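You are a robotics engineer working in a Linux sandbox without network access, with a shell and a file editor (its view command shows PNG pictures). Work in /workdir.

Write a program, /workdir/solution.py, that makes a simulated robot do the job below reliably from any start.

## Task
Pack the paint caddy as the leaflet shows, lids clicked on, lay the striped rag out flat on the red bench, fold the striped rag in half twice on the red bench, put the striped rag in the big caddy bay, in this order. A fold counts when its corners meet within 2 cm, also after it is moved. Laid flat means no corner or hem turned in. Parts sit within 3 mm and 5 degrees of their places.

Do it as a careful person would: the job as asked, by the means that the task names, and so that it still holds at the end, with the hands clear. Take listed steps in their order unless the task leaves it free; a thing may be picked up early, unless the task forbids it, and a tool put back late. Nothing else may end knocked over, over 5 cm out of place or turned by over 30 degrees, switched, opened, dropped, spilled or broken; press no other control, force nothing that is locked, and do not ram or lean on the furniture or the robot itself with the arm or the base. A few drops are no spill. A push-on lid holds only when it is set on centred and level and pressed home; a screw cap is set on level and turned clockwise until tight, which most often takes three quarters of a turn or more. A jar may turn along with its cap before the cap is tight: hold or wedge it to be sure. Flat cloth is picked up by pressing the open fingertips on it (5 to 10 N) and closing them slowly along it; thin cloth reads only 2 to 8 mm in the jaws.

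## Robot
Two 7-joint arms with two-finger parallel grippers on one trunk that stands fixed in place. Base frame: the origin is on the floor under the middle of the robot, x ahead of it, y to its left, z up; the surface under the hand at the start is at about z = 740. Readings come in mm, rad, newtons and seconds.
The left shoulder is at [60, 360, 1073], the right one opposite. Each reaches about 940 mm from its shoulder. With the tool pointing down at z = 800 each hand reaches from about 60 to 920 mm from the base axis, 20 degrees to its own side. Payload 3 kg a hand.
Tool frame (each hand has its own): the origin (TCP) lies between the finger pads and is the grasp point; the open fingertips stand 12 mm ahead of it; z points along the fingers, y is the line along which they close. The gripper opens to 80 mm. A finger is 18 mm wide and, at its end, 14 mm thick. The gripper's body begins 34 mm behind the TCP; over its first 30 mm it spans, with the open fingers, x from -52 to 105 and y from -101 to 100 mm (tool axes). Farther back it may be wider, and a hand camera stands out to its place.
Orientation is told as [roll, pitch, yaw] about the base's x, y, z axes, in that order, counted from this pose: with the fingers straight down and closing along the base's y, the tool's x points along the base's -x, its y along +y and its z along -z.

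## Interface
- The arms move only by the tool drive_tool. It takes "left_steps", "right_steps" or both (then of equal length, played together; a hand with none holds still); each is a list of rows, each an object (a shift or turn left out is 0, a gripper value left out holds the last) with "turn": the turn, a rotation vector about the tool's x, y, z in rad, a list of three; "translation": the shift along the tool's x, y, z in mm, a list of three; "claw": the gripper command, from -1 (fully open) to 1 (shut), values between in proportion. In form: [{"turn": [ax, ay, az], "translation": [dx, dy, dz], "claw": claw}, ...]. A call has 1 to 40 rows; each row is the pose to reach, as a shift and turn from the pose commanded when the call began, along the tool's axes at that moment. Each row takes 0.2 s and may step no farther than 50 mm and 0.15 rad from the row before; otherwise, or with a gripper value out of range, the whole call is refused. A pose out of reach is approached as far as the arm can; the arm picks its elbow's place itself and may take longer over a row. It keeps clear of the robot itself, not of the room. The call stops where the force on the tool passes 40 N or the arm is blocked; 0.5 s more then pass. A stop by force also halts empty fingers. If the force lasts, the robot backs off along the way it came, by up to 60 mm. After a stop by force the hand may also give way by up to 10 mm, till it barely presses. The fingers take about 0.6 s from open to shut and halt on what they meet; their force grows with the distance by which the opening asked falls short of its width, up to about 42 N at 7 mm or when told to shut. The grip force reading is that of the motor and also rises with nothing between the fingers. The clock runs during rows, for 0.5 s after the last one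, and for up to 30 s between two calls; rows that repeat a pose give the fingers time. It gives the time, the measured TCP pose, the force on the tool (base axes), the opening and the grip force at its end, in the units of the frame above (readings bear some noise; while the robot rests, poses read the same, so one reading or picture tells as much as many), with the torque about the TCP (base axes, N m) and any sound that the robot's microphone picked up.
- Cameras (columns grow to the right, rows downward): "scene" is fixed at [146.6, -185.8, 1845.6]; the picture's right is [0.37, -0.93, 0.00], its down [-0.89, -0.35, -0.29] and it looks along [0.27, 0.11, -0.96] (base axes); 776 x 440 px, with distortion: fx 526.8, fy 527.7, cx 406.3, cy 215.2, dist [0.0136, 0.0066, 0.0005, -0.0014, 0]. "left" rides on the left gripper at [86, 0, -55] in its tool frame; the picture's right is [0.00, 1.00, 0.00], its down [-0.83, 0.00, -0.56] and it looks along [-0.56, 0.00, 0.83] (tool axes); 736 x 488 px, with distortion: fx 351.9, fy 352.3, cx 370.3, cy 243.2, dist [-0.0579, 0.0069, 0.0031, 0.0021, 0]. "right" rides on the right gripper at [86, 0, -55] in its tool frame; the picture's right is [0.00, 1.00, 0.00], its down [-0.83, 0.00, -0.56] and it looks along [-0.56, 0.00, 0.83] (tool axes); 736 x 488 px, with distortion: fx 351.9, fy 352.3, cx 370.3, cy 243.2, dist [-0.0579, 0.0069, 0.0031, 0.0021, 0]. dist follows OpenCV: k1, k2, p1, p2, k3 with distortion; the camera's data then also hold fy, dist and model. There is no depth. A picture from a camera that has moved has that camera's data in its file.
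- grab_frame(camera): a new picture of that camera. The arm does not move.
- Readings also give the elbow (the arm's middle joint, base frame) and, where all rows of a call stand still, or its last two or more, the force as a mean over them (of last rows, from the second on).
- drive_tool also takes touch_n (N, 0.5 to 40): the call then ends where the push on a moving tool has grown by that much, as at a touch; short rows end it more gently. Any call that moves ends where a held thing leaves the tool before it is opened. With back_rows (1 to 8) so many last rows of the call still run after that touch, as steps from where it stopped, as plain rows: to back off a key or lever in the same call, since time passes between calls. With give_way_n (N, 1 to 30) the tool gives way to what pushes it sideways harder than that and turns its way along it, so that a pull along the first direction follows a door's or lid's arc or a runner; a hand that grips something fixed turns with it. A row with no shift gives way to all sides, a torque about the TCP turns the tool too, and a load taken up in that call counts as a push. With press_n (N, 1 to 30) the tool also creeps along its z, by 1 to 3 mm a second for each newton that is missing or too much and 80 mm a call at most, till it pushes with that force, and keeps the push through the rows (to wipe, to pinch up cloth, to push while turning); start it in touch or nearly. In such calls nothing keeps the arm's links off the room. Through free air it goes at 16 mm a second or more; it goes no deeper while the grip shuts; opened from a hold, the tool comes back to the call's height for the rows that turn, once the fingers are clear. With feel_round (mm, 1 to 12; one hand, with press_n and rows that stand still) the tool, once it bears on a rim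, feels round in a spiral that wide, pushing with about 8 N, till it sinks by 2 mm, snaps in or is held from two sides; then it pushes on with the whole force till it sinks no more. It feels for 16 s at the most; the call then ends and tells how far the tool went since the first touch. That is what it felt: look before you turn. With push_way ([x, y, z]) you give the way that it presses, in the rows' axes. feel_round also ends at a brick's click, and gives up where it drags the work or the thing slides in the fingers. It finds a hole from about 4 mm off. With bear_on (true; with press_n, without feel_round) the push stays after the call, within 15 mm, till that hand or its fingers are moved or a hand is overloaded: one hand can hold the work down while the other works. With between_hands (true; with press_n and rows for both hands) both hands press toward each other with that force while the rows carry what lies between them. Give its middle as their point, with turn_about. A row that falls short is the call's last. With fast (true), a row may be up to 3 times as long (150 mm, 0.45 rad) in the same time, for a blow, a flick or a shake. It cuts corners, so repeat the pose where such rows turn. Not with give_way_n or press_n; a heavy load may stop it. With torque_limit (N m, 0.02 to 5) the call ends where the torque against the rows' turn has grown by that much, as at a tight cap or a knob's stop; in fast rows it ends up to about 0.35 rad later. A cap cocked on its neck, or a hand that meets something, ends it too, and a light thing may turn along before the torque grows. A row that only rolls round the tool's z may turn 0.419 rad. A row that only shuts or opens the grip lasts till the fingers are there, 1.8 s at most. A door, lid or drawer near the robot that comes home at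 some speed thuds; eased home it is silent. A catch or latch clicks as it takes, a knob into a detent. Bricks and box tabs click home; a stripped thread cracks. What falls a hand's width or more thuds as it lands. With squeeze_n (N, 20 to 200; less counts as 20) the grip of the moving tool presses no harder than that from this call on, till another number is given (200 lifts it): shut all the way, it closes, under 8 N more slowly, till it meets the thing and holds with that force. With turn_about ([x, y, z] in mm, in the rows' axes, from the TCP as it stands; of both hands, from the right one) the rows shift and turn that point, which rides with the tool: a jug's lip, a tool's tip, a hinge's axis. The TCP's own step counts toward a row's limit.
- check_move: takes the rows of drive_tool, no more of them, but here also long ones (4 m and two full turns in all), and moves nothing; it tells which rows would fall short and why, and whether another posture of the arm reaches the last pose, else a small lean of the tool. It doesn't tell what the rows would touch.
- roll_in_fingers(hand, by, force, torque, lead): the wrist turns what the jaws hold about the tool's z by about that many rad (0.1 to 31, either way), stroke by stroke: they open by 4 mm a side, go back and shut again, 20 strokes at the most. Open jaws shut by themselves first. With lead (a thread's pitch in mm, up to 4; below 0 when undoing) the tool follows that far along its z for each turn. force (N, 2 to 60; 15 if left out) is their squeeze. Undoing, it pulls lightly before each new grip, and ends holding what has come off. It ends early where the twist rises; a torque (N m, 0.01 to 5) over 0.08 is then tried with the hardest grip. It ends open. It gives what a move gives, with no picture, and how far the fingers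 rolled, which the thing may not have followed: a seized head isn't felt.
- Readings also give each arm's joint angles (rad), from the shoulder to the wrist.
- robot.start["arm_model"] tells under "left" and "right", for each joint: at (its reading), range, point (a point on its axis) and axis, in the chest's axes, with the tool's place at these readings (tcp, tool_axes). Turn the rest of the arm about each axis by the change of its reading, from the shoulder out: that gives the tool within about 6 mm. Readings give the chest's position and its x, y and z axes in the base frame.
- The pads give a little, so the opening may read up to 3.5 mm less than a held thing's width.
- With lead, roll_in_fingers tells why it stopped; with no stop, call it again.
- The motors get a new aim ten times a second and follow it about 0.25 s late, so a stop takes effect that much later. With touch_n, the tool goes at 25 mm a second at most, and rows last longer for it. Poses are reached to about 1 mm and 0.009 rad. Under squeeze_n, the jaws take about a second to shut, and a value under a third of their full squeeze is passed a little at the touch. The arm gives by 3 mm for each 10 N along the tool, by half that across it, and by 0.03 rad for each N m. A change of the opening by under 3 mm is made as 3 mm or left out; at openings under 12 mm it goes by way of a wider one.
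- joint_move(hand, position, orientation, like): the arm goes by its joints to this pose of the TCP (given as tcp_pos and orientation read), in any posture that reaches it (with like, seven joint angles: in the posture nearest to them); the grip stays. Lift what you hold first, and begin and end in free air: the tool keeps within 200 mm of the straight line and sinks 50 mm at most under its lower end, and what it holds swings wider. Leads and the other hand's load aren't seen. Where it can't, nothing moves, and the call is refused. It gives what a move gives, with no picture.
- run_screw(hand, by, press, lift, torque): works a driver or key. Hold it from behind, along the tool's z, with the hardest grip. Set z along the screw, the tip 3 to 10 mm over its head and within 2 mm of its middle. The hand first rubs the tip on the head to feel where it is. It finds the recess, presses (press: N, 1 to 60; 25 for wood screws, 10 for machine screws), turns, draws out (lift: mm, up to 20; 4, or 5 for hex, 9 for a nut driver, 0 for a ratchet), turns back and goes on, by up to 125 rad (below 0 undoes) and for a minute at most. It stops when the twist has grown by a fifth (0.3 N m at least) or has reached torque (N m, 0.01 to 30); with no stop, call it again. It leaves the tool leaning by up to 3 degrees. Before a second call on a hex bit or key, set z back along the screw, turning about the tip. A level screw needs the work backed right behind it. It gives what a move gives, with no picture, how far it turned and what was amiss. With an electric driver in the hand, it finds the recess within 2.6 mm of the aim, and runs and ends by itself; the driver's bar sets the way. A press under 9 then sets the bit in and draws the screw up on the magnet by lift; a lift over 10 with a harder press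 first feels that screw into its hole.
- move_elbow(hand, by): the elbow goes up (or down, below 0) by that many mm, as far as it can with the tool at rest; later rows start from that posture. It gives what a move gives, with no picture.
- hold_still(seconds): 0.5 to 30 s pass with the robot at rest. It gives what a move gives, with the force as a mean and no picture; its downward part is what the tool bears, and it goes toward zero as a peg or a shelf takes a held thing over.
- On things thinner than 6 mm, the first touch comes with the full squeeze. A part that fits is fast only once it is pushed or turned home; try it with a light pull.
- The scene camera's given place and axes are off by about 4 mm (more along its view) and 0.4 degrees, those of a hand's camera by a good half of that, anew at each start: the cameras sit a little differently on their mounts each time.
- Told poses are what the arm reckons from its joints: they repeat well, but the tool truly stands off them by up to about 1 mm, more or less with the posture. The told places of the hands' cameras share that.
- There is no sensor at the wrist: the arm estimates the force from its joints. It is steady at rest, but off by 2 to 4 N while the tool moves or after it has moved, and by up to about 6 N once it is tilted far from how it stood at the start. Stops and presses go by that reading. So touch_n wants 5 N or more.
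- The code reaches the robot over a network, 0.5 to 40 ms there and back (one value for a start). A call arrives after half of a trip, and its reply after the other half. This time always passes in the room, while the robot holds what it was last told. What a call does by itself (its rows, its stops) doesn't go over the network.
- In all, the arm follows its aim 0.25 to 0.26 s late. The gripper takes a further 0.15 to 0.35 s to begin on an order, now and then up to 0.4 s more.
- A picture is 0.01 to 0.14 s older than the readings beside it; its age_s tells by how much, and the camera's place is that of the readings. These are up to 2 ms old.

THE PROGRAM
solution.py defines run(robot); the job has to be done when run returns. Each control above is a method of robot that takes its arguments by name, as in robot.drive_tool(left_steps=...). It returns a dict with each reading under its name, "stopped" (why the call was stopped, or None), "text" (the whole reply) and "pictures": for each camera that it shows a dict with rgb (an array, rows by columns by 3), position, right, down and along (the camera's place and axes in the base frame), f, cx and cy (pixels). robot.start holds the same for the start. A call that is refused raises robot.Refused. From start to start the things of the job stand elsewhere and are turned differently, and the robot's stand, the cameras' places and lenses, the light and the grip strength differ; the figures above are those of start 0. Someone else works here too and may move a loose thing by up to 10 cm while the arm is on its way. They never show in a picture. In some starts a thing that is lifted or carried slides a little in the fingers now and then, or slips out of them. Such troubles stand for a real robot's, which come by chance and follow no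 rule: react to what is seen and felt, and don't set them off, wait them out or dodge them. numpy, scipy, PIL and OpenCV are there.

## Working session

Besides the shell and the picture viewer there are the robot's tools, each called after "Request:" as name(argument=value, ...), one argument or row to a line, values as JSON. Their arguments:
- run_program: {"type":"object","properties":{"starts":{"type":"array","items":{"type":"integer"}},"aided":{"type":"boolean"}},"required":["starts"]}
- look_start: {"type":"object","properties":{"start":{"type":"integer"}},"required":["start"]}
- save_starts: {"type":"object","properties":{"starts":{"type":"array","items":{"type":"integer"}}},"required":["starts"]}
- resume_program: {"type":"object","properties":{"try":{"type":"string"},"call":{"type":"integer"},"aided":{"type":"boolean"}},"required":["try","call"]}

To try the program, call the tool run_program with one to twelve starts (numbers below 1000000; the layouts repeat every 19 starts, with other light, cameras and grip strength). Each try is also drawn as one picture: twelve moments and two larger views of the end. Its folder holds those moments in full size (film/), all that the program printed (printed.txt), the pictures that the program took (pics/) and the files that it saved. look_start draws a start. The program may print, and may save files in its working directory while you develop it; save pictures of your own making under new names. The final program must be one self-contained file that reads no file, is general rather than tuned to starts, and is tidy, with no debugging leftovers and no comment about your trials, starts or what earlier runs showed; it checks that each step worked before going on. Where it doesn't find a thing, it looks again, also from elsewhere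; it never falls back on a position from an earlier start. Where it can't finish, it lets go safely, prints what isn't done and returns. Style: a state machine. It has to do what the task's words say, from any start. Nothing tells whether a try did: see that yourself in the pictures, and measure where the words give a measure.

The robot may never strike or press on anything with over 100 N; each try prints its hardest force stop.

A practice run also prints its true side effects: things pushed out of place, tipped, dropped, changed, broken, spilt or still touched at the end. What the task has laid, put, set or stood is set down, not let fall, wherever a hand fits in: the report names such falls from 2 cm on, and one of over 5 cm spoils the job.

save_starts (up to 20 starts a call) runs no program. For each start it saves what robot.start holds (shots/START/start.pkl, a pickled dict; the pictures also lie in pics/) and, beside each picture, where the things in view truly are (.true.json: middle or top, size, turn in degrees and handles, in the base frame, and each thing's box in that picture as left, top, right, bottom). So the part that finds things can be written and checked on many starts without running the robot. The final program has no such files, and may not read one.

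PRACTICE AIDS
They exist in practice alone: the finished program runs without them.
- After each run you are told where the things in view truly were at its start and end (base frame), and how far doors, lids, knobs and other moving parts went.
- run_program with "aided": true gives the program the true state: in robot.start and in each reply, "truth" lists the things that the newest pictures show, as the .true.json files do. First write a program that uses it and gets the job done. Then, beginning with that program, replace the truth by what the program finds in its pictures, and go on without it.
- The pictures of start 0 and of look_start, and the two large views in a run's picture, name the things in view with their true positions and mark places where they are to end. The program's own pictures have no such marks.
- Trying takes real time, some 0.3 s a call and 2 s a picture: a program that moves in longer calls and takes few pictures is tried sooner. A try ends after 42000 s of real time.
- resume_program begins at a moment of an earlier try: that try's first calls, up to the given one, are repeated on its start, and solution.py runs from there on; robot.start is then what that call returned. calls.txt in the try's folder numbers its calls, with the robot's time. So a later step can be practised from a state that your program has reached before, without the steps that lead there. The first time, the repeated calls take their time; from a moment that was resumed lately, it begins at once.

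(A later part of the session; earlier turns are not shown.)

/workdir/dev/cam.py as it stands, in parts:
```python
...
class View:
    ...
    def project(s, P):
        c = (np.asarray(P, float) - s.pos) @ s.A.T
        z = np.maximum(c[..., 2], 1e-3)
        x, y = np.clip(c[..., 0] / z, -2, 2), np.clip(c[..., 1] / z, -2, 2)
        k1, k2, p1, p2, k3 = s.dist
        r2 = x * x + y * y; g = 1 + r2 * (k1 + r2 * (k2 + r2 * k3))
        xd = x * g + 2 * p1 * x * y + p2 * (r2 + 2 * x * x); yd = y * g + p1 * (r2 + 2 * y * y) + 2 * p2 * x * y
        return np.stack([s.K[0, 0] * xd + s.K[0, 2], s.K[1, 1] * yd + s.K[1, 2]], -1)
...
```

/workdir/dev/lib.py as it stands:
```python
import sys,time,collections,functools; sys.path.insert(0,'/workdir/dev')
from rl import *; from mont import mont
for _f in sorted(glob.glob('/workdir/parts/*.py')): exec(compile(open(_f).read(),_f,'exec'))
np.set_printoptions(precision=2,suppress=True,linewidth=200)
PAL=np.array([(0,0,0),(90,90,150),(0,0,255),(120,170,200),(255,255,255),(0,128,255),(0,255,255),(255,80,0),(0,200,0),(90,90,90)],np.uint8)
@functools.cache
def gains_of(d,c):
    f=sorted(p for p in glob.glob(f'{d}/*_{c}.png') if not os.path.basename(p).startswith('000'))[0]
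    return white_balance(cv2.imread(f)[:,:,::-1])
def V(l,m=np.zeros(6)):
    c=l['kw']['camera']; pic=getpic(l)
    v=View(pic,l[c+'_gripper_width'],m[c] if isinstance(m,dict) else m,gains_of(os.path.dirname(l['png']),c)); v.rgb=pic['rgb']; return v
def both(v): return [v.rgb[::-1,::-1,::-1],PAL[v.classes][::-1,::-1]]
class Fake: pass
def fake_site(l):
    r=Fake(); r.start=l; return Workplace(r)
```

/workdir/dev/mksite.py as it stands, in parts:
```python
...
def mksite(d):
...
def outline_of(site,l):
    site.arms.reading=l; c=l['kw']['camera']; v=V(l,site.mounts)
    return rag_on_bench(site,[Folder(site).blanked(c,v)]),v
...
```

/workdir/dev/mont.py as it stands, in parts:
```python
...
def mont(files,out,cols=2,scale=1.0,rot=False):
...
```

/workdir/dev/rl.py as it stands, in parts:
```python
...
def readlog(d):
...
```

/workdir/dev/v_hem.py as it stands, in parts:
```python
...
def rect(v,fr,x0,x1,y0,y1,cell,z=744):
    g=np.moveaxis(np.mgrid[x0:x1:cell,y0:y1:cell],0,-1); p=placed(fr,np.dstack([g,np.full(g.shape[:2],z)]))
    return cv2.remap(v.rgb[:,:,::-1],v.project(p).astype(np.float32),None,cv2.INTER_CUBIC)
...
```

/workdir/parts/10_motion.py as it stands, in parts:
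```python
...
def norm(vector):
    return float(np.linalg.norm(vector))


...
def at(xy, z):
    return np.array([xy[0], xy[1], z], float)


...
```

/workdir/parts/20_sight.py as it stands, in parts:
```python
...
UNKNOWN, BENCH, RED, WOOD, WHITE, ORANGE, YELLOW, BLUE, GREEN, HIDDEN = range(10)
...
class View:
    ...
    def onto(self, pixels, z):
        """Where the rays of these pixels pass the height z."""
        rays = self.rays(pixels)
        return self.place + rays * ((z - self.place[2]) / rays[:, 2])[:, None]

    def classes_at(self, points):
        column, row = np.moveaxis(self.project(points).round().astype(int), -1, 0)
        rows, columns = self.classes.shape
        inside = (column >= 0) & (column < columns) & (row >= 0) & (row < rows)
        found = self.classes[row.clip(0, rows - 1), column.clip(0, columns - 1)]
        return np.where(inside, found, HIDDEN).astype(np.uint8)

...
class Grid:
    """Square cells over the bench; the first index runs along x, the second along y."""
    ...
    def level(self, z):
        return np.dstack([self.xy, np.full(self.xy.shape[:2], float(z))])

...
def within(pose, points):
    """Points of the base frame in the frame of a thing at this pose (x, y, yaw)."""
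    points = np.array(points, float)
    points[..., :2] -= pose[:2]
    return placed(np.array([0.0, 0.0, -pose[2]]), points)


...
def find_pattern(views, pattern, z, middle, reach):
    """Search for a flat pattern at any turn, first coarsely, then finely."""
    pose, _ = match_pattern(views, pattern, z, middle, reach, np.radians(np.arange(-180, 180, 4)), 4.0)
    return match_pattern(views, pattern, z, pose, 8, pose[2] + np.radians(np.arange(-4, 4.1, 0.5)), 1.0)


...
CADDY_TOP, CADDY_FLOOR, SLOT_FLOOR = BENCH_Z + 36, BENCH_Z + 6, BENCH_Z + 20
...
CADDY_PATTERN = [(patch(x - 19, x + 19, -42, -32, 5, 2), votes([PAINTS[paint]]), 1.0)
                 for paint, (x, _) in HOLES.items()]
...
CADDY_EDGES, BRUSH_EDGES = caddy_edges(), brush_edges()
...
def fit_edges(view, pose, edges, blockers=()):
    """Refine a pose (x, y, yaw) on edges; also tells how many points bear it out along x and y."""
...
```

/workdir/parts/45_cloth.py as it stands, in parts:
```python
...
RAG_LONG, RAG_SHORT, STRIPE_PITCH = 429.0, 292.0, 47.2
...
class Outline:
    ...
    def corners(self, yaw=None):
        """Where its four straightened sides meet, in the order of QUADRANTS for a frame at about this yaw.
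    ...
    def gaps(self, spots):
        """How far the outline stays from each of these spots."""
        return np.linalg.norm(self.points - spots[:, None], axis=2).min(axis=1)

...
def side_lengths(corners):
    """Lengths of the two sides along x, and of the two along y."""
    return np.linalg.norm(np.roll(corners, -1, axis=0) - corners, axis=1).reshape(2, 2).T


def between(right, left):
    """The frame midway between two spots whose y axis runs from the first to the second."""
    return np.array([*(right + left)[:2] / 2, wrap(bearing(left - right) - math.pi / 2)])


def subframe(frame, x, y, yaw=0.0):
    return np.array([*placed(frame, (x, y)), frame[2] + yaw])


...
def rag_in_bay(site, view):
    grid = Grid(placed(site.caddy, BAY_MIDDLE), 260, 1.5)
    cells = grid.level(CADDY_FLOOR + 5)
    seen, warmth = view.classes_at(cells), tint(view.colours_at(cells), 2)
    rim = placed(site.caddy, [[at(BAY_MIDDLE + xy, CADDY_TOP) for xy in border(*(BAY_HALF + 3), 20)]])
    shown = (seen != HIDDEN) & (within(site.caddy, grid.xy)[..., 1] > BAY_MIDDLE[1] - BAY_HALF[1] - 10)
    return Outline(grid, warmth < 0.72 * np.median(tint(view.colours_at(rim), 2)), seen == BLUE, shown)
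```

```bash
cd /workdir/dev; cat v_bay.py; cat v_c2.py; grep -n "def find_caddy_from_above" -A22 ../parts/30_cell.py; grep -n "def look_at" -A22 ../parts/30_cell.py
```

```text
from v_c2 import *
want=sys.argv[3:]; rows=[]
for C in closeups(sys.argv[1],sys.argv[2],[w.split('.')[0] for w in want]):
    if C['name'] not in want: continue
    r=[]
    for l in C['ls']:
        v=V(l,C['site'].mounts); im=np.ascontiguousarray(v.rgb[:,:,::-1]); c=np.array(tr(l,'striped rag')['own_corners'],float)
        for p in c: cv2.circle(im,tuple(int(x) for x in np.ravel(v.project(p))),3,(0,255,255),1)
        im=cv2.resize(im,None,fx=.62,fy=.62,interpolation=cv2.INTER_AREA); cv2.putText(im,C['name'],(3,14),0,.5,(0,255,255),1); r.append(im)
    rows.append(np.hstack(r))
if len(rows)%2: rows.append(rows[0]*0)
cv2.imwrite('/workdir/view/a.png',np.vstack([np.hstack(rows[k:k+2]) for k in range(0,len(rows),2)]))
from mksite import *
from v_hem import rect
import re
def closeups(run,tag,only=None):
    out=[]
    for d in sorted(glob.glob(f'/workdir/data/{run}_start*')):
        if f'CLOSE {tag}' not in open(d+'/printed.txt').read() or only and d.split('start')[1] not in only: continue
        site,S=mksite(d); L={l['n']:l for _,l in S}; k=0; last=None
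        for line in open(d+'/printed.txt'):
            if line.startswith('== FOLD_ONCE'): k+=1
            if line.startswith('RAG mid') : pass
            m=re.match(rf'CLOSE {tag} (\d+)',line)
            if m:
                n=int(m.group(1))
                if last is None or n-last>5: out.append(dict(name=f"{d.split('start')[1]}.{k}",site=site,ls=[],run=run))
                out[-1]['ls'].append(L[n]); last=n
    return out
def cframe(l):
    t=tr(l,'striped rag'); c=np.array(t['own_corners'],float); q=np.array(t['corners'],float)[:,:2]; m=c[:,:2].mean(axis=0)
    k=np.linalg.norm(q-m,axis=1).argmin(); a,b=q[(k+1)%4]-q[k],q[k-1]-q[k]
    return c,m,(a,b) if norm(a)<norm(b) else (b,a)
if __name__=='__main__':
    rows=[]
    for C in closeups(sys.argv[1],sys.argv[2])[int(sys.argv[3]):int(sys.argv[4])]:
        c,m,(a,b)=cframe(C['ls'][0]); fr=np.array([*m,bearing(a)]); z=744 if sys.argv[2]=='f2' else 750; row=[]
        for l in C['ls']:
            v=V(l,C['site'].mounts); im=rect(v,fr,-25,75,-75,25,1/3,z)
            for p,h in zip(within(fr,np.array([v.onto(v.project(p),z)[0] for p in c])),c[:,2]): cv2.circle(im,(int((p[1]+75)*3),int((p[0]+25)*3)),3,(0,255,255),1)
            cv2.putText(im,f"{C['name']} {np.linalg.norm(c[:,None]-c,axis=2).max():.0f}",(3,14),0,0.5,(0,255,255),1); row.append(im)
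        rows.append(np.hstack(row))
    if len(rows)%2: rows.append(rows[0]*0)
    cv2.imwrite('/workdir/view/cu.png',np.vstack([np.hstack(rows[k:k+2]) for k in range(0,len(rows),2)]))
212:    def find_caddy_from_above(self):
213-        """Look down into the big bay and note where the caddy is; gives the picture."""
214-        for distance in (330, 430):
215-            view = self.look_at("right", at(placed(self.caddy, BAY_MIDDLE + (50, 0)), CADDY_FLOOR), distance,
216-                                attitude(self.caddy[2], 0.5))
217-            pose, score = find_pattern([view], CADDY_PATTERN, CADDY_TOP, self.caddy, 130)
218-            if score > 0.3:
219-                self.caddy = fit_edges(view, pose, CADDY_EDGES)[0]
220-                return view
221-        raise Setback("the caddy is not to be seen")
222-
223-    def calibrate_camera(self, hand):
224-        """Find how the hand's camera sits on its mount by looking at the caddy from several sides."""
225-        target = at(placed(self.caddy, (-20, -50 if hand == "right" else 20)), CADDY_TOP)
226-        outward = bearing(target - SHOULDER[hand])
227-        stands = {"right": ((0.8, 0.35, 330), (0.0, 0.0, 240), (-0.8, 0.35, 300)),
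228-                  "left": ((0.6, 0.0, 400), (0.0, -0.2, 330), (-0.6, 0.0, 400))}[hand]
229-        views = [self.look_at(hand, target, distance + 25 * self.doubts, attitude(outward + yaw, pitch))
230-                 for yaw, pitch, distance in stands]
231-        mount, caddy, agreement = max((calibrate(views, self.caddy, depth) for depth in range(-12, 13, 6)),
232-                                      key=lambda fit: fit[2])
233-        if agreement < (0.76 if hand == "right" else 0.58) - 0.08 * self.doubts or norm(mount[:3]) > 22:
234-            self.doubts += 1
76:    def look_at(self, hand, target, distance, axes):
77-        """Point the hand's camera at a place from this distance and take a picture."""
78-        place = target - axes @ (CAMERA_PLACE + distance * CAMERA_AXES[2])
79-        outward = unit(at(place - SHOULDER[hand], 0))
80-        for _ in range(60):
81-            span = stretch(hand, place, axes)
82-            if WRIST_NEAR + 15 < span < WRIST_FAR - 10 and clearance(place, axes, JAW, self.obstacles()) > 25:
83-                break
84-            place = place + (8 * outward if span <= WRIST_NEAR + 15 else 3 * UP - 8 * outward)
85-        self.go(hand, place, axes, opening=JAW)
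86-        return self.look(hand)
87-
88-    def overview(self, number):
89-        """A picture from each hand, high above the bench; each number gives other points of view."""
90-        rounds, index = divmod(number, len(OVERVIEWS))
91-        aside = 25.0 * min(rounds, 1) * heading(math.pi + 1.2 * math.sin(2.4 * rounds))
92-        self.arms.travel({hand: self.way(hand, place + at(aside, 0), attitude(*turn))
93-                          for hand, (place, turn) in OVERVIEWS[index].items()}, opening=JAW)
94-        return [self.look(hand) for hand in HANDS]
95-
96-    def goal(self, name):
97-        """A pot, a lid or the brush where the leaflet shows it."""
98-        kind, paint = name
```

```bash
cd /workdir/dev; cat v_hem.py | head -20; cat > d_fold2.py <<'EOF'
from mksite import *
import re,ast
def samples(d):
    site,S=mksite(d); L={l['n']:l for _,l in S}; out=[]; k=0; st=''; pics=[]; order=None; taken=''; tries=0
    for line in open(d+'/printed.txt'):
        if line.startswith('=='): prev,st,pics=st,line.split()[1],[]
        if line.startswith('== FOLD_ONCE'): k+=1; taken=''
        m=re.match(r'\s+#(\d+) ',line)
        if m and int(m.group(1)) in L: pics.append(L[int(m.group(1))])
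        m=re.match(r'RAG mid (\[\[.*?\]\])',line)
        if m and st=='FOLD_ONCE':
            c=np.array(ast.literal_eval(m.group(1)),float); order=np.array([(0 if z<50 else 1) if y<0 else (3 if z<50 else 2) for _,y,z in c]).argsort()
        m=re.match(r'RAG taken (\S+)',line)
        if m: taken=m.group(1)
        if line.startswith('QUAD 2') and pics:
            bay=st=='CHECK_BAY'; l=pics[0] if not bay else [p for p in pics if p['kw']['camera']=='right'][-1]
            c=np.array(tr(l,'striped rag')['own_corners'],float)[order]
            v=V(l,site.mounts); site.arms.reading=l
            try:
                if bay:
                    t=tr(l,'paint caddy'); pose,score=find_pattern([v],CADDY_PATTERN,CADDY_TOP,site.caddy,130); site.caddy=fit_edges(v,pose,CADDY_EDGES)[0]
                    o=rag_in_bay(site,v); yaw=site.caddy[2]-np.pi/2
                else:
                    o,_=outline_of(site,l); yaw=None
                    best=[o.corners(y) for y in np.arange(4)*np.pi/2]; q=min(best,key=lambda q:norm(q[3]-c[:,:2].mean(0))); yaw=between(q[0],q[3])[2]
                q=o.corners(yaw)
            except Exception as e: print('skip',d,k,e); continue
            out.append(dict(name=f"{d.split('start')[1]}.{k}",where='bay' if bay else 'bench',prev=prev,taken=taken,png=l['png'],l={a:l[a] for a in('cams','png','kw','n')},mounts=site.mounts,caddy=site.caddy.copy(),q=q,c=c,points=o.points,area=o.area,gaps=o.gaps(q)))
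    return out
if __name__=='__main__':
    for run in sys.argv[1:]:
        out=[]
        for d in sorted(glob.glob(f'/workdir/data/{run}_start*')): out+=samples(d)
        pickle.dump(out,open(f'/workdir/data/f2_{run}.pkl','wb')); print(run,len(out))
EOF
(time python3 d_fold2.py 059 041 > /tmp/a.txt 2>&1) 2>&1 | grep real & (time python3 d_fold2.py 042 034 > /tmp/b.txt 2>&1) 2>&1 | grep real; wait; tail -5 /tmp/a.txt /tmp/b.txt
```

```text
from mksite import *
def after1(d):
    """per fold 1: the pictures taken after the stroke (left, right) and those of the next READ_RAG"""
    site,S=mksite(d); out=[]; last=''; cur=None; prev=''
    for s,l in S:
        if s!=last:
            prev=last
            if s.startswith('FOLD_ONCE'): cur=dict(f=[],r=[]); out.append(cur)
        if s.startswith('FOLD_ONCE'): cur['f'].append(l)
        if s.startswith('READ_RAG') and prev.startswith('FOLD_ONCE'): cur['r'].append(l)
        last=s
    return site,out
def rect(v,fr,x0,x1,y0,y1,cell,z=744):
    g=np.moveaxis(np.mgrid[x0:x1:cell,y0:y1:cell],0,-1); p=placed(fr,np.dstack([g,np.full(g.shape[:2],z)]))
    return cv2.remap(v.rgb[:,:,::-1],v.project(p).astype(np.float32),None,cv2.INTER_CUBIC)
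if __name__=='__main__':
    rows=[]
    for a in sys.argv[2:]:
        s,k=a.split('.'); site,F=after1(f'/workdir/data/{sys.argv[1]}_start{s}'); F=F[int(k)-1]
        l=F['r'][0]; c=np.array(tr(l,'striped rag')['own_corners'],float); t=tr(l,'striped rag')
real	0m19.664s
real	0m45.817stail: option used in invalid context -- 5
```

```bash
cd /workdir/dev; tail -n 4 /tmp/a.txt; tail -n 4 /tmp/b.txt; cat > v_f2c.py <<'EOF'
from mksite import *
from v_hem import rect
def load(runs,where):
    S=[s for r in runs for s in pickle.load(open(f'/workdir/data/f2_{r}.pkl','rb')) if s['where']==where]
    return S
def hemframe(s): return subframe(at(s['q'][3],between(s['q'][0],s['q'][3])[2]),0,0)
if __name__=='__main__':
    S=load(sys.argv[2:],sys.argv[1]); ims=[]; seen={}
    for s in S: seen[s['name']]=s
    for s in seen.values():
        v=V(s['l'],s['mounts']); fr=hemframe(s); z=752 if s['where']=='bay' else 746
        im=rect(v,fr,-25,115,-90,25,0.5,z)
        for k,p in enumerate(s['c']):
            p=within(fr,v.onto(v.project(p),z)[0]); cv2.circle(im,(int((p[1]+90)*2),int((p[0]+25)*2)),2,[(0,0,255),(0,255,0),(255,0,0),(0,255,255)][k],-1)
        c=s['c']; cv2.putText(im,f"{s['name']} {np.linalg.norm((c[:,None]-c)[...,:2],axis=2).max():.0f}/{np.linalg.norm(c[:,None]-c,axis=2).max():.0f}",(3,274),0,0.5,(0,0,0),1); ims.append(im)
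    print(len(ims)); mont(ims[:32],'/workdir/view/a.png',8,1.0)
EOF
python3 v_f2c.py bay 059 042
```

```text
059 90
041 97
  File "/workdir/dev/mksite.py", line 11, in mksite
    t=tr(next(l for s,l in S if s.startswith('READ_RAG')),'paint caddy'); c=np.array([*t.get('centre',t.get('top'))[:2],fit['right'][1][2]])
         ~~~~^^^^^^^^^^^^^^^^^^^^^^^^^^^^^^^^^^^^^^^^^^^^
StopIterationTraceback (most recent call last):
  File "/workdir/dev/v_f2c.py", line 8, in <module>
    S=load(sys.argv[2:],sys.argv[1]); ims=[]; seen={}
  File "/workdir/dev/v_f2c.py", line 4, in load
    S=[s for r in runs for s in pickle.load(open(f'/workdir/data/f2_{r}.pkl','rb')) if s['where']==where]
                                            ~~~~^^^^^^^^^^^^^^^^^^^^^^^^^^^^^^^^^^
FileNotFoundError: [Errno 2] No such file or directory: '/workdir/data/f2_042.pkl'
```

View /workdir/view/a.png

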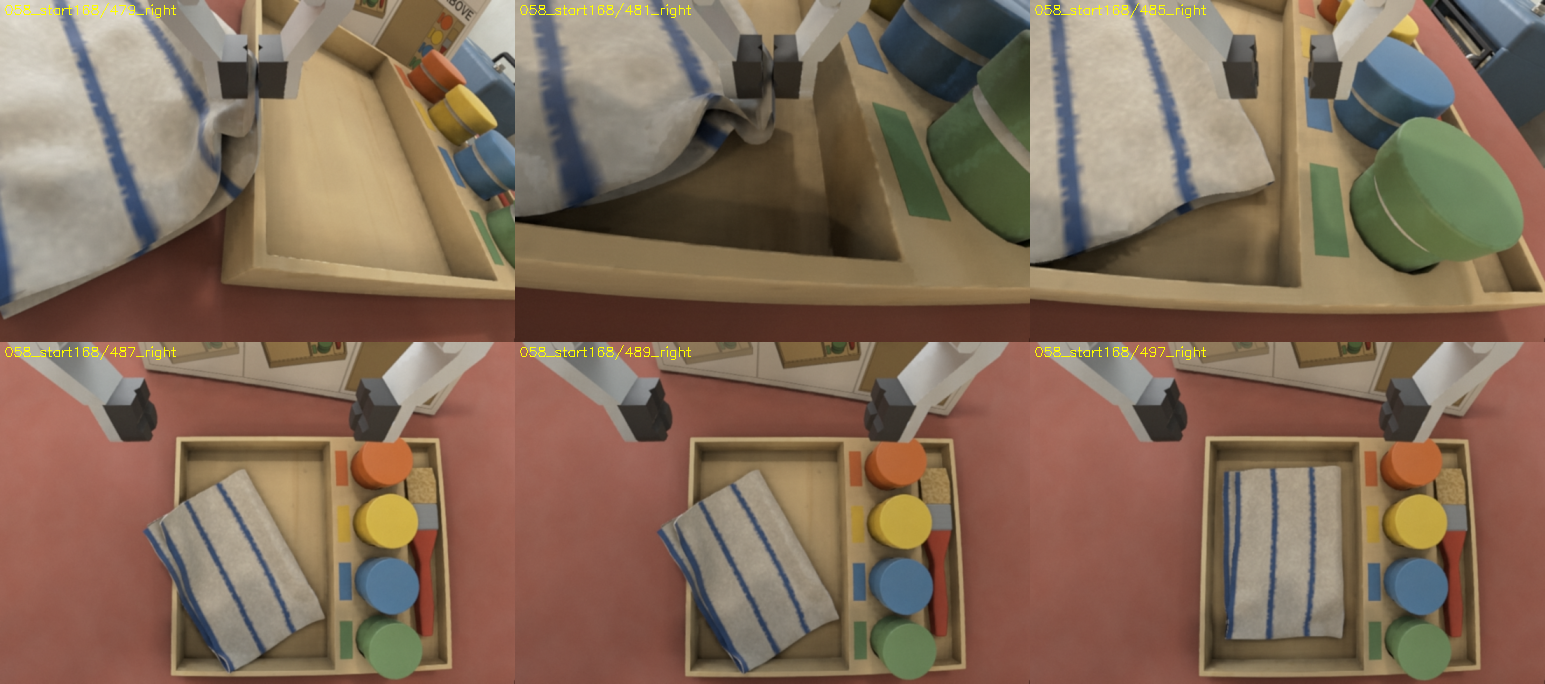

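```bash
cd /workdir/dev; sed -i "s#for d in sorted(glob.glob(f'/workdir/data/{run}_start\*')): out+=samples(d)#for d in sorted(glob.glob(f'/workdir/data/{run}_start*')): out+=samples(d) if 'QUAD 2' in open(d+'/printed.txt').read() else []#" d_fold2.py; python3 d_fold2.py 042 2>&1 | tail -n 3 & python3 d_fold2.py 034 2>&1 | tail -n 3; wait; python3 v_f2c.py bay 059 042
```

```text
042 98
034 200Traceback (most recent call last):
  File "/workdir/dev/v_f2c.py", line 11, in <module>
    v=V(s['l'],s['mounts']); fr=hemframe(s); z=752 if s['where']=='bay' else 746
  File "/workdir/dev/lib.py", line 12, in V
    v=View(pic,l[c+'_gripper_width'],m[c] if isinstance(m,dict) else m,gains_of(os.path.dirname(l['png']),c)); v.rgb=pic['rgb']; return v
               ~^^^^^^^^^^^^^^^^^^^^
KeyError: 'right_gripper_width'
```

View /workdir/view/a.png

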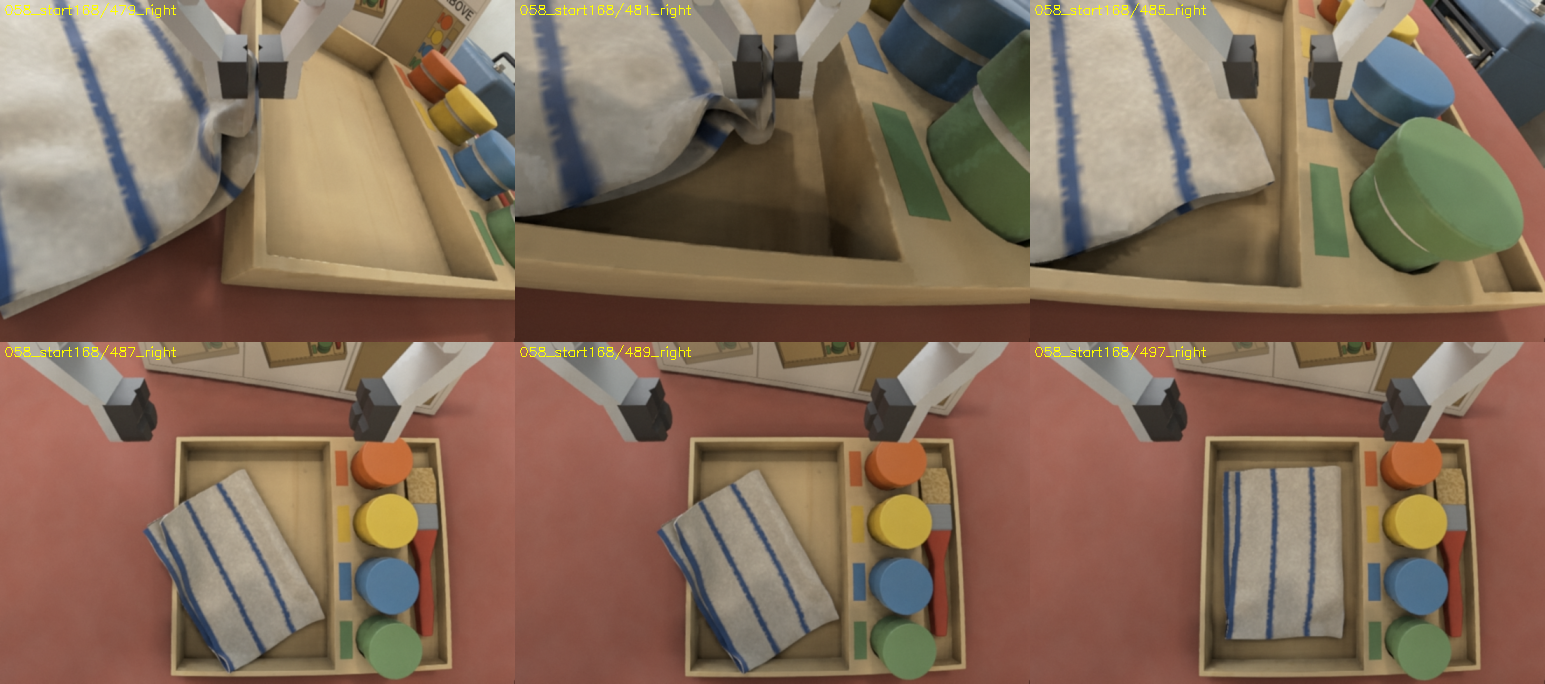

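```bash
cd /workdir/dev; sed -i "s/v=V(s\['l'\],s\['mounts'\])/v=view(s)/; s/^def hemframe/def view(s): return V(dict(s['l'],left_gripper_width=80,right_gripper_width=80),s['mounts'])\ndef hemframe/" v_f2c.py; python3 v_f2c.py bay 059 042
```

```text
33
```

View /workdir/view/a.png

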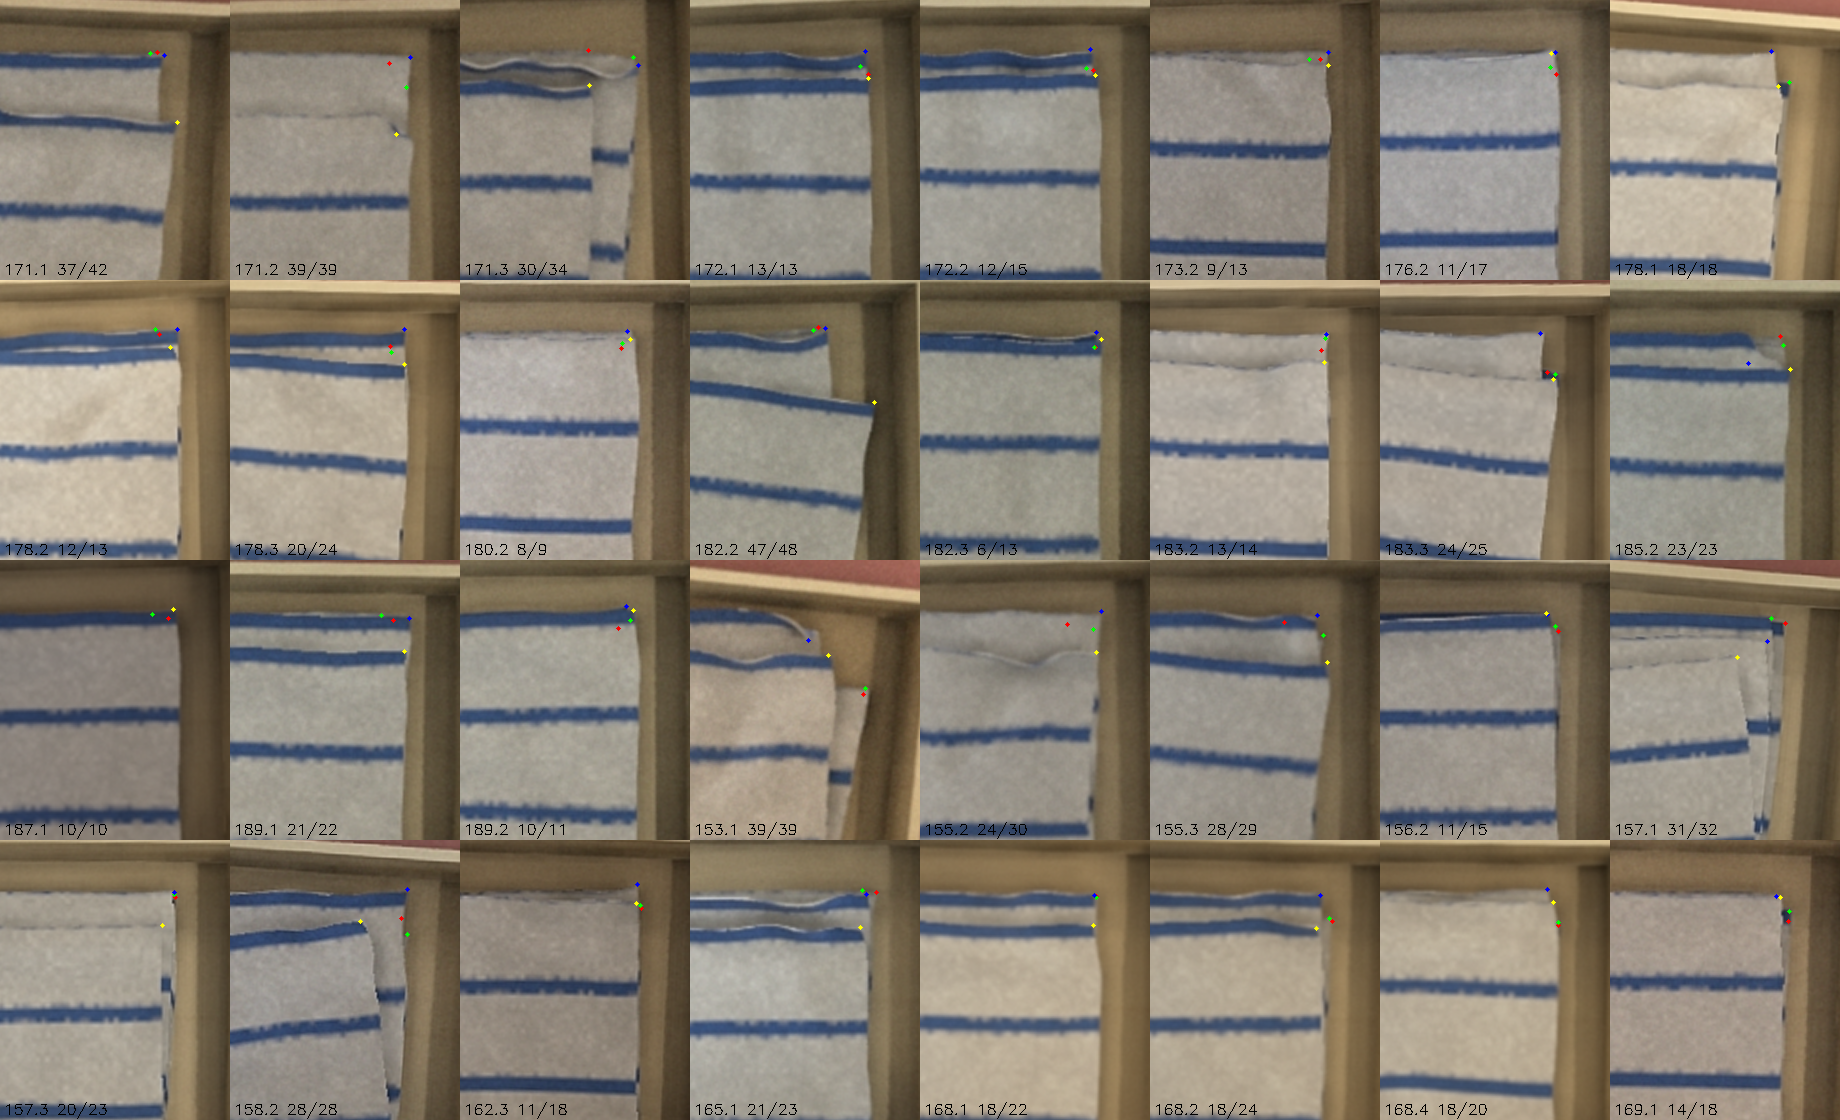

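```bash
cd /workdir/dev; cat > d_feat.py <<'EOF'
from v_f2c import *
out=[]
for run in sys.argv[1:]:
    for s in pickle.load(open(f'/workdir/data/f2_{run}.pkl','rb')):
        v=view(s); d=os.path.dirname(os.path.dirname(s['png'])); site=fake_site(readlog.__call__(d)[0]) if False else None
        class Site: pass
        site=Site(); site.caddy=s['caddy']
        if s['where']=='bay': o=rag_in_bay(site,v); xy=o.grid.xy; m=o.mask; b=o.blue; cell=1.5
        else:
            g=Grid(s['q'].mean(axis=0),200,2.0); xy=g.xy; cell=2.0
            m=np.zeros(xy.shape[:2],np.uint8); ij=((s['points']-g.origin)/2).round().astype(np.int32)[:,::-1]; cv2.fillPoly(m,[ij],1); m=m>0
            b=(v.classes_at(g.level(743))==BLUE)&m
        s.update(blue=xy[b],cell=cell,run=run); out.append(s)
pickle.dump(out,open('/workdir/data/f2_all.pkl','wb')); print(len(out))
EOF
python3 d_feat.py 034 041 042 059; cat > g_fit.py <<'EOF'
from v_f2c import *
S=pickle.load(open('/workdir/data/f2_all.pkl','rb'))
def top_corner(s):
    q=s['q']; fr=hemframe(s); x,y=within(fr,s['blue']).T; P=STRIPE_PITCH
    near=(-100<y)&(y<-20); inner=near&(35<x)&(x<120)
    slopes=np.arange(-0.25,0.251,0.01)
    waves=np.exp(2j*np.pi*(x[inner]-slopes[:,None]*y[inner])/P).mean(axis=1); k=abs(waves).argmax()
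    edged=(near&(x<25)).sum()*s['cell']**2>150
    first=np.angle(waves[k])*P/2/np.pi%P
    off=(first-(3.5 if edged else -3.5)+8)%P-8
    line=off+P+(3.5 if edged else -3.5)
    on=np.sort(y[abs(x-slopes[k]*y-line)<2]); on=on[on>-70]
    if len(on)==0: return off,-70,slopes[k],abs(waves[k]),edged
    end=on[np.argmax(np.r_[np.diff(on)>4,True])]
    return off,end,slopes[k],abs(waves[k]),edged
def feats(s):
    (a0,a),(b,b0)=side_lengths(s['q'])[0],side_lengths(s['q'])[1][::-1]
    return (a,a0,b,b0,*top_corner(s))
def sp(c,n=2): return np.linalg.norm((c[:,None]-c)[...,:n],axis=2).max()
if __name__=='__main__':
    last={}
    for s in S:
        if s['where']==sys.argv[1]: last[s['run'],s['name']]=s
    for s in sorted(last.values(),key=lambda s:sp(s['c'])):
        f=feats(s); c=within(hemframe(s),s['c'])
        print(f"{s['name']:>6} {sp(s['c']):3.0f}/{sp(s['c'],3):2.0f} a {f[0]:.0f} {f[1]:.0f} b {f[2]:.0f} {f[3]:.0f} off {f[4]:3.0f} end {f[5]:3.0f} sl {f[6]:5.2f} w {f[7]:.2f} {'BW'[not f[8]]} g{s['gaps'][3]:2.0f} | x",' '.join('%3.0f'%v for v in c[:,0]),'y',' '.join('%3.0f'%v for v in c[:,1]),'z %2.0f'%np.ptp(c[:,2]))
EOF
python3 g_fit.py bay
```

```text
485
  96.1   5/15 a 153 150 b 219 216 off   9 end  -2 sl  0.00 w 0.95 B g 1 | x   7   7   3   7 y  -5  -5  -2  -3 z 14
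  96.2   5/17 a 149 148 b 217 218 off   4 end  -3 sl  0.01 w 0.95 W g 1 | x   8   8   3   4 y  -2  -1  -3  -4 z 16
 182.3   6/13 a 151 151 b 219 220 off   8 end  -2 sl  0.02 w 0.94 B g 3 | x   8   8   3   6 y  -1  -2  -4  -1 z 12
 148.1   6/12 a 149 150 b 220 219 off   3 end  -1 sl -0.01 w 0.96 W g 2 | x   5   4   2   3 y  -5  -6  -0  -2 z 11
 150.2   7/ 9 a 149 151 b 218 222 off   3 end  -2 sl -0.02 w 0.96 B g 2 | x   8   7   1   3 y   1  -3  -1  -2 z  7
 119.1   8/19 a 147 151 b 219 217 off   3 end  -0 sl  0.00 w 0.96 W g 3 | x   7   1   4   7 y  -3  -5   2  -2 z 19
  96.3   8/20 a 150 150 b 218 219 off   4 end  -2 sl  0.01 w 0.95 W g 2 | x   8   1   2   4 y  -3  -6  -1  -5 z 19
 117.1   8/18 a 148 152 b 220 220 off   4 end  -2 sl  0.00 w 0.96 W g 3 | x   6   2   1   7 y  -3  -8  -0  -5 z 18
 114.1   8/18 a 150 151 b 220 218 off   5 end  -1 sl  0.01 w 0.96 B g 2 | x   9   1   4   8 y  -6  -4  -0  -1 z 17
 180.2   8/ 9 a 152 149 b 221 217 off   7 end  -2 sl  0.02 w 0.96 W g 5 | x   8   6   0   5 y  -8  -8  -6  -5 z  6
 104.1   9/10 a 147 153 b 223 218 off   2 end  -2 sl -0.01 w 0.95 B g 3 | x   4  -2  -1   1 y  -6 -13  -6  -5 z  8
 139.1   9/13 a 151 151 b 227 216 off   5 end  -3 sl  0.01 w 0.95 W g 6 | x   5   4  -1   6 y -13 -10  -7  -5 z 10
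 173.2   9/13 a 149 150 b 219 217 off   9 end  -1 sl  0.03 w 0.96 W g 3 | x   4   4   1   9 y  -3  -9  -0  -3 z 12
 145.1  10/16 a 149 152 b 223 219 off   4 end  -1 sl  0.00 w 0.95 B g 1 | x   4   3   2   2 y  -9 -12  -5  -2 z 13
 187.1  10/10 a 148 152 b 221 220 off   2 end  -2 sl -0.02 w 0.95 B g 2 | x   3   2  -1  -1 y  -5 -13  -3  -3 z  3
 189.2  10/11 a 148 149 b 222 218 off   3 end  -2 sl  0.01 w 0.96 B g 2 | x   8   4  -2   0 y -10  -4  -7  -4 z  5
 119.2  11/12 a 153 150 b 217 216 off  10 end  -5 sl  0.03 w 0.97 B g 5 | x  10   2   2  10 y   0  -6  -4  -3 z  8
 156.2  11/15 a 150 151 b 220 219 off   4 end  -3 sl  0.00 w 0.95 B g 6 | x  10   8   1   3 y   1  -1  -5  -8 z 11
 176.2  11/17 a 150 151 b 218 219 off   2 end  -2 sl -0.01 w 0.96 W g 3 | x  12   8   1   4 y  -0  -3  -2  -7 z 14
 162.3  11/18 a 149 150 b 216 217 off   6 end  -2 sl  0.01 w 0.95 W g 1 | x   8   7  -2   9 y   2   1  -2  -5 z 17
 120.3  11/16 a 146 150 b 219 217 off   2 end  -2 sl -0.01 w 0.96 B g 1 | x   9  -2   2   1 y  -5  -8   0  -2 z 13
 178.2  12/13 a 150 153 b 221 215 off  11 end  -3 sl  0.00 w 0.96 B g 2 | x   1  -1  -0   9 y  -9 -11  -1  -5 z  6
 172.2  12/15 a 156 152 b 216 218 off  15 end  -1 sl  0.02 w 0.95 B g 4 | x   9   8   1  12 y  -2  -6  -7  -2 z 12
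 183.2  13/14 a 156 151 b 216 216 off  19 end  -1 sl  0.04 w 0.96 W g 2 | x   9   5   4  17 y  -3  -3  -4  -4 z 13
 172.1  13/13 a 157 155 b 213 218 off  18 end  -1 sl  0.03 w 0.96 B g 3 | x  11   7   1  14 y   0  -4  -3  -1 z  7
 127.3  14/15 a 148 151 b 220 220 off   4 end  -2 sl  0.01 w 0.96 W g 1 | x   4   2   2   9 y  -8  -6  -0 -13 z 13
 169.1  14/18 a 151 148 b 220 217 off   4 end  -4 sl  0.01 w 0.96 W g 6 | x  15  10   3   6 y   1   1  -6  -7 z 13
 143.1  14/17 a 150 148 b 227 216 off   7 end  -4 sl  0.02 w 0.95 B g 2 | x   2   2   2   5 y -16 -12  -2  -3 z 10
 135.1  14/15 a 152 149 b 221 217 off   8 end  -4 sl  0.02 w 0.94 B g 5 | x  12  10  -1   6 y  -5  -0  -9  -3 z  8
 127.2  17/18 a 150 151 b 223 221 off   0 end  -1 sl  0.03 w 0.96 B g 7 | x   5  -1   6   9 y  -8 -15  -0  -4 z 11
 148.3  17/25 a 150 152 b 222 217 off   8 end  -2 sl  0.02 w 0.97 B g 4 | x  10   5   3  18 y -10 -12   0  -9 z 19
 168.1  18/22 a 146 147 b 220 215 off  19 end  -1 sl  0.03 w 0.97 B g 4 | x   2   3   3  19 y  -0  -1  -3  -6 z 13
 178.1  18/18 a 160 143 b 221 215 off  17 end  -8 sl  0.02 w 0.96 W g 9 | x  17  16   1  18 y  -4   1  -9  -6 z  5
 168.4  18/20 a 150 150 b 217 219 off   7 end  -3 sl  0.03 w 0.97 W g 6 | x  17  16   1   8 y   1  -0  -7  -5 z 11
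 168.2  18/24 a 157 147 b 218 215 off  17 end  -7 sl -0.01 w 0.96 B g 5 | x  15  14   4  21 y   3   1  -6 -10 z 19
 157.3  20/23 a 151 148 b 223 207 off  19 end -11 sl -0.01 w 0.96 W g 4 | x   3   2   2  19 y  -1  -2  -4 -11 z 13
 178.3  20/24 a 155 148 b 218 212 off  19 end  -3 sl  0.08 w 0.96 B g 3 | x   7  10  -0  19 y  -9  -9  -2  -6 z 16
 141.1  21/21 a 152 146 b 221 218 off  20 end  -3 sl  0.02 w 0.97 B g 5 | x   0   0   3  19 y  -9 -11  -4  -1 z  3
 114.4  21/21 a 151 154 b 225 212 off  23 end  -3 sl  0.07 w 0.96 W g 3 | x   7  13   9  23 y -14  -7  -5  -1 z 14
 137.1  21/21 a 156 148 b 220 215 off  19 end  -5 sl -0.11 w 0.96 W g 4 | x   3   0   0  20 y  -3  -6  -4 -10 z  6
 165.1  21/23 a 151 146 b 216 219 off  19 end  -2 sl  0.00 w 0.97 B g 2 | x   2   1   4  21 y   3  -4  -4  -8 z  9
 189.1  21/22 a 155 151 b 218 213 off  21 end  -5 sl  0.02 w 0.97 B g 3 | x   5   2   4  21 y  -7 -13  -0  -4 z  6
  96.4  22/38 a 148 152 b 222 218 off   3 end  -1 sl -0.01 w 0.96 B g 6 | x   4  11   4  25 y  -6 -16  -8 -16 z 31
 185.2  23/23 a 153 147 b 215 217 off  21 end  -3 sl  0.04 w 0.96 B g 7 | x   2   7  17  21 y  -3  -2 -20  -1 z 11
 120.1  24/25 a 165 157 b 218 218 off  21 end  -2 sl  0.02 w 0.97 B g 1 | x  22  16   1  25 y  -6  -4  -2  -0 z 16
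 183.3  24/25 a 167 147 b 223 212 off  29 end  -7 sl  0.14 w 0.97 W g 9 | x  20  22   3  27 y  -5  -2 -11  -7 z 17
 155.2  24/30 a 156 155 b 225 212 off  17 end  -7 sl -0.03 w 0.97 W g 3 | x   7   9   1  24 y -16  -3   0  -7 z 23
 135.2  26/27 a 150 149 b 230 212 off  21 end  -8 sl  0.04 w 0.97 B g 7 | x   1   1   6  22 y -15 -13  -4  -2 z 10
 146.1  26/27 a 164 157 b 221 212 off  21 end  -4 sl  0.05 w 0.96 W g 8 | x  26  31   5  26 y  -9  -5  -7  -5 z 17
 130.1  26/26 a 148 152 b 228 216 off  -2 end  -4 sl  0.00 w 0.97 B g 9 | x   2  -3  14   7 y -16 -18   2  -7 z  9
 148.2  26/31 a 154 146 b 225 214 off  16 end  -5 sl  0.04 w 0.97 B g 8 | x   1   4   8  25 y  -8 -19  -2  -4 z 19
 120.4  27/29 a 180 152 b 212 220 off  28 end  -5 sl  0.04 w 0.98 W g 7 | x  31  34   8  33 y  -2   0  -2 -10 z 19
 146.2  27/27 a 154 146 b 227 216 off  21 end  -7 sl  0.12 w 0.96 B g10 | x   3   8   8  27 y -14 -10 -12  -3 z 12
 158.2  28/28 a 159 148 b 217 211 off  15 end -16 sl -0.08 w 0.96 B g 2 | x  13  22   0  16 y  -3  -0  -2 -25 z  7
 155.3  28/29 a 161 148 b 228 213 off  29 end  -9 sl  0.09 w 0.98 B g 8 | x   7  12   5  27 y -24  -3  -9  -4 z 12
 140.1  28/28 a 151 145 b 231 213 off  20 end  -5 sl  0.04 w 0.97 B g 5 | x  -1  -1   2  19 y -12 -24  -6  -3 z  6
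 139.3  29/29 a 156 154 b 235 216 off  26 end  -6 sl  0.06 w 0.97 W g22 | x   3  18  14  26 y -23 -20 -34  -7 z  6
 125.1  29/41 a 147 150 b 224 212 off   4 end  -2 sl  0.01 w 0.95 B g 8 | x  -0  -2  27  17 y  -9  -8  -2 -10 z 37
 151.2  30/33 a 159 143 b 230 215 off  23 end  -9 sl  0.10 w 0.97 B g21 | x   8  17  36  29 y -23 -14 -21  -2 z 13
 104.2  30/31 a 147 152 b 222 217 off  -1 end  -1 sl -0.06 w 0.97 W g 0 | x   5  -0   2  26 y  -5  -9  -2 -20 z 13
 171.3  30/34 a 147 146 b 229 222 off  15 end -24 sl -0.02 w 0.90 B g 6 | x  -1   3  10  19 y -25  -2  -5 -28 z 20
 157.1  31/32 a 152 153 b 225 205 off  16 end -21 sl -0.07 w 0.96 B g 7 | x   6   4  16  24 y  -1  -9 -12 -26 z  6
  78.1  31/31 a 147 153 b 224 217 off   4 end  -2 sl -0.02 w 0.94 B g 4 | x   7  10   4   7 y -13 -30   1 -14 z 21
 169.6  31/32 a 156 152 b 223 210 off  16 end  -5 sl  0.03 w 0.96 B g 3 | x  16  30   5  15 y  -8 -22  -2  -5 z 16
 133.1  34/34 a 157 142 b 231 219 off  24 end  -6 sl  0.09 w 0.97 B g13 | x   0   4  14  32 y -13 -20 -15  -2 z 15
 125.2  34/35 a 164 145 b 216 218 off  33 end  -5 sl  0.06 w 0.97 B g 3 | x   5   1   8  35 y  -3  -2  -4  -5 z 23
 114.2  36/42 a 151 159 b 221 215 off  33 end -11 sl  0.12 w 0.96 B g 7 | x  32  28   6  40 y  -4  -9  -2 -12 z 25
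 171.1  37/42 a 158 145 b 225 214 off  33 end  -9 sl  0.04 w 0.96 B g 9 | x   0   1   4  38 y -10 -14 -10  -5 z 18
 153.1  39/39 a 173 149 b 233 219 off  19 end -22 sl -0.02 w 0.98 B g28 | x  43  40  16  24 y  -4  -3 -32 -23 z  6
 171.2  39/39 a 162 156 b 221 219 off  32 end  -2 sl -0.01 w 0.97 W g 3 | x   7  18   5  44 y -10  -1  -1  -9 z 14
 140.3  40/40 a 167 149 b 229 214 off  27 end  -5 sl  0.08 w 0.95 W g20 | x  18  22  -1  28 y -16 -17 -38 -11 z  3
 182.2  47/48 a 161 152 b 237 219 off  37 end  -5 sl  0.12 w 0.97 B g20 | x  -2  -0   1  37 y -25 -28 -24  -0 z 11
 104.3  47/49 a 164 149 b 224 206 off  -1 end   3 sl  0.09 w 0.93 B g10 | x  20   5  14  49 y -25 -11 -16   5 z 27
 151.1  52/53 a 152 152 b 244 215 off  33 end  -7 sl  0.10 w 0.97 W g18 | x   1  -1   2  37 y -25 -31 -16   4 z  8
 127.1  77/78 a 183 151 b 215 227 off   5 end   1 sl  0.06 w 0.96 B g 0 | x   5  -2   6  72 y  -5   1   3  25 z  5
```

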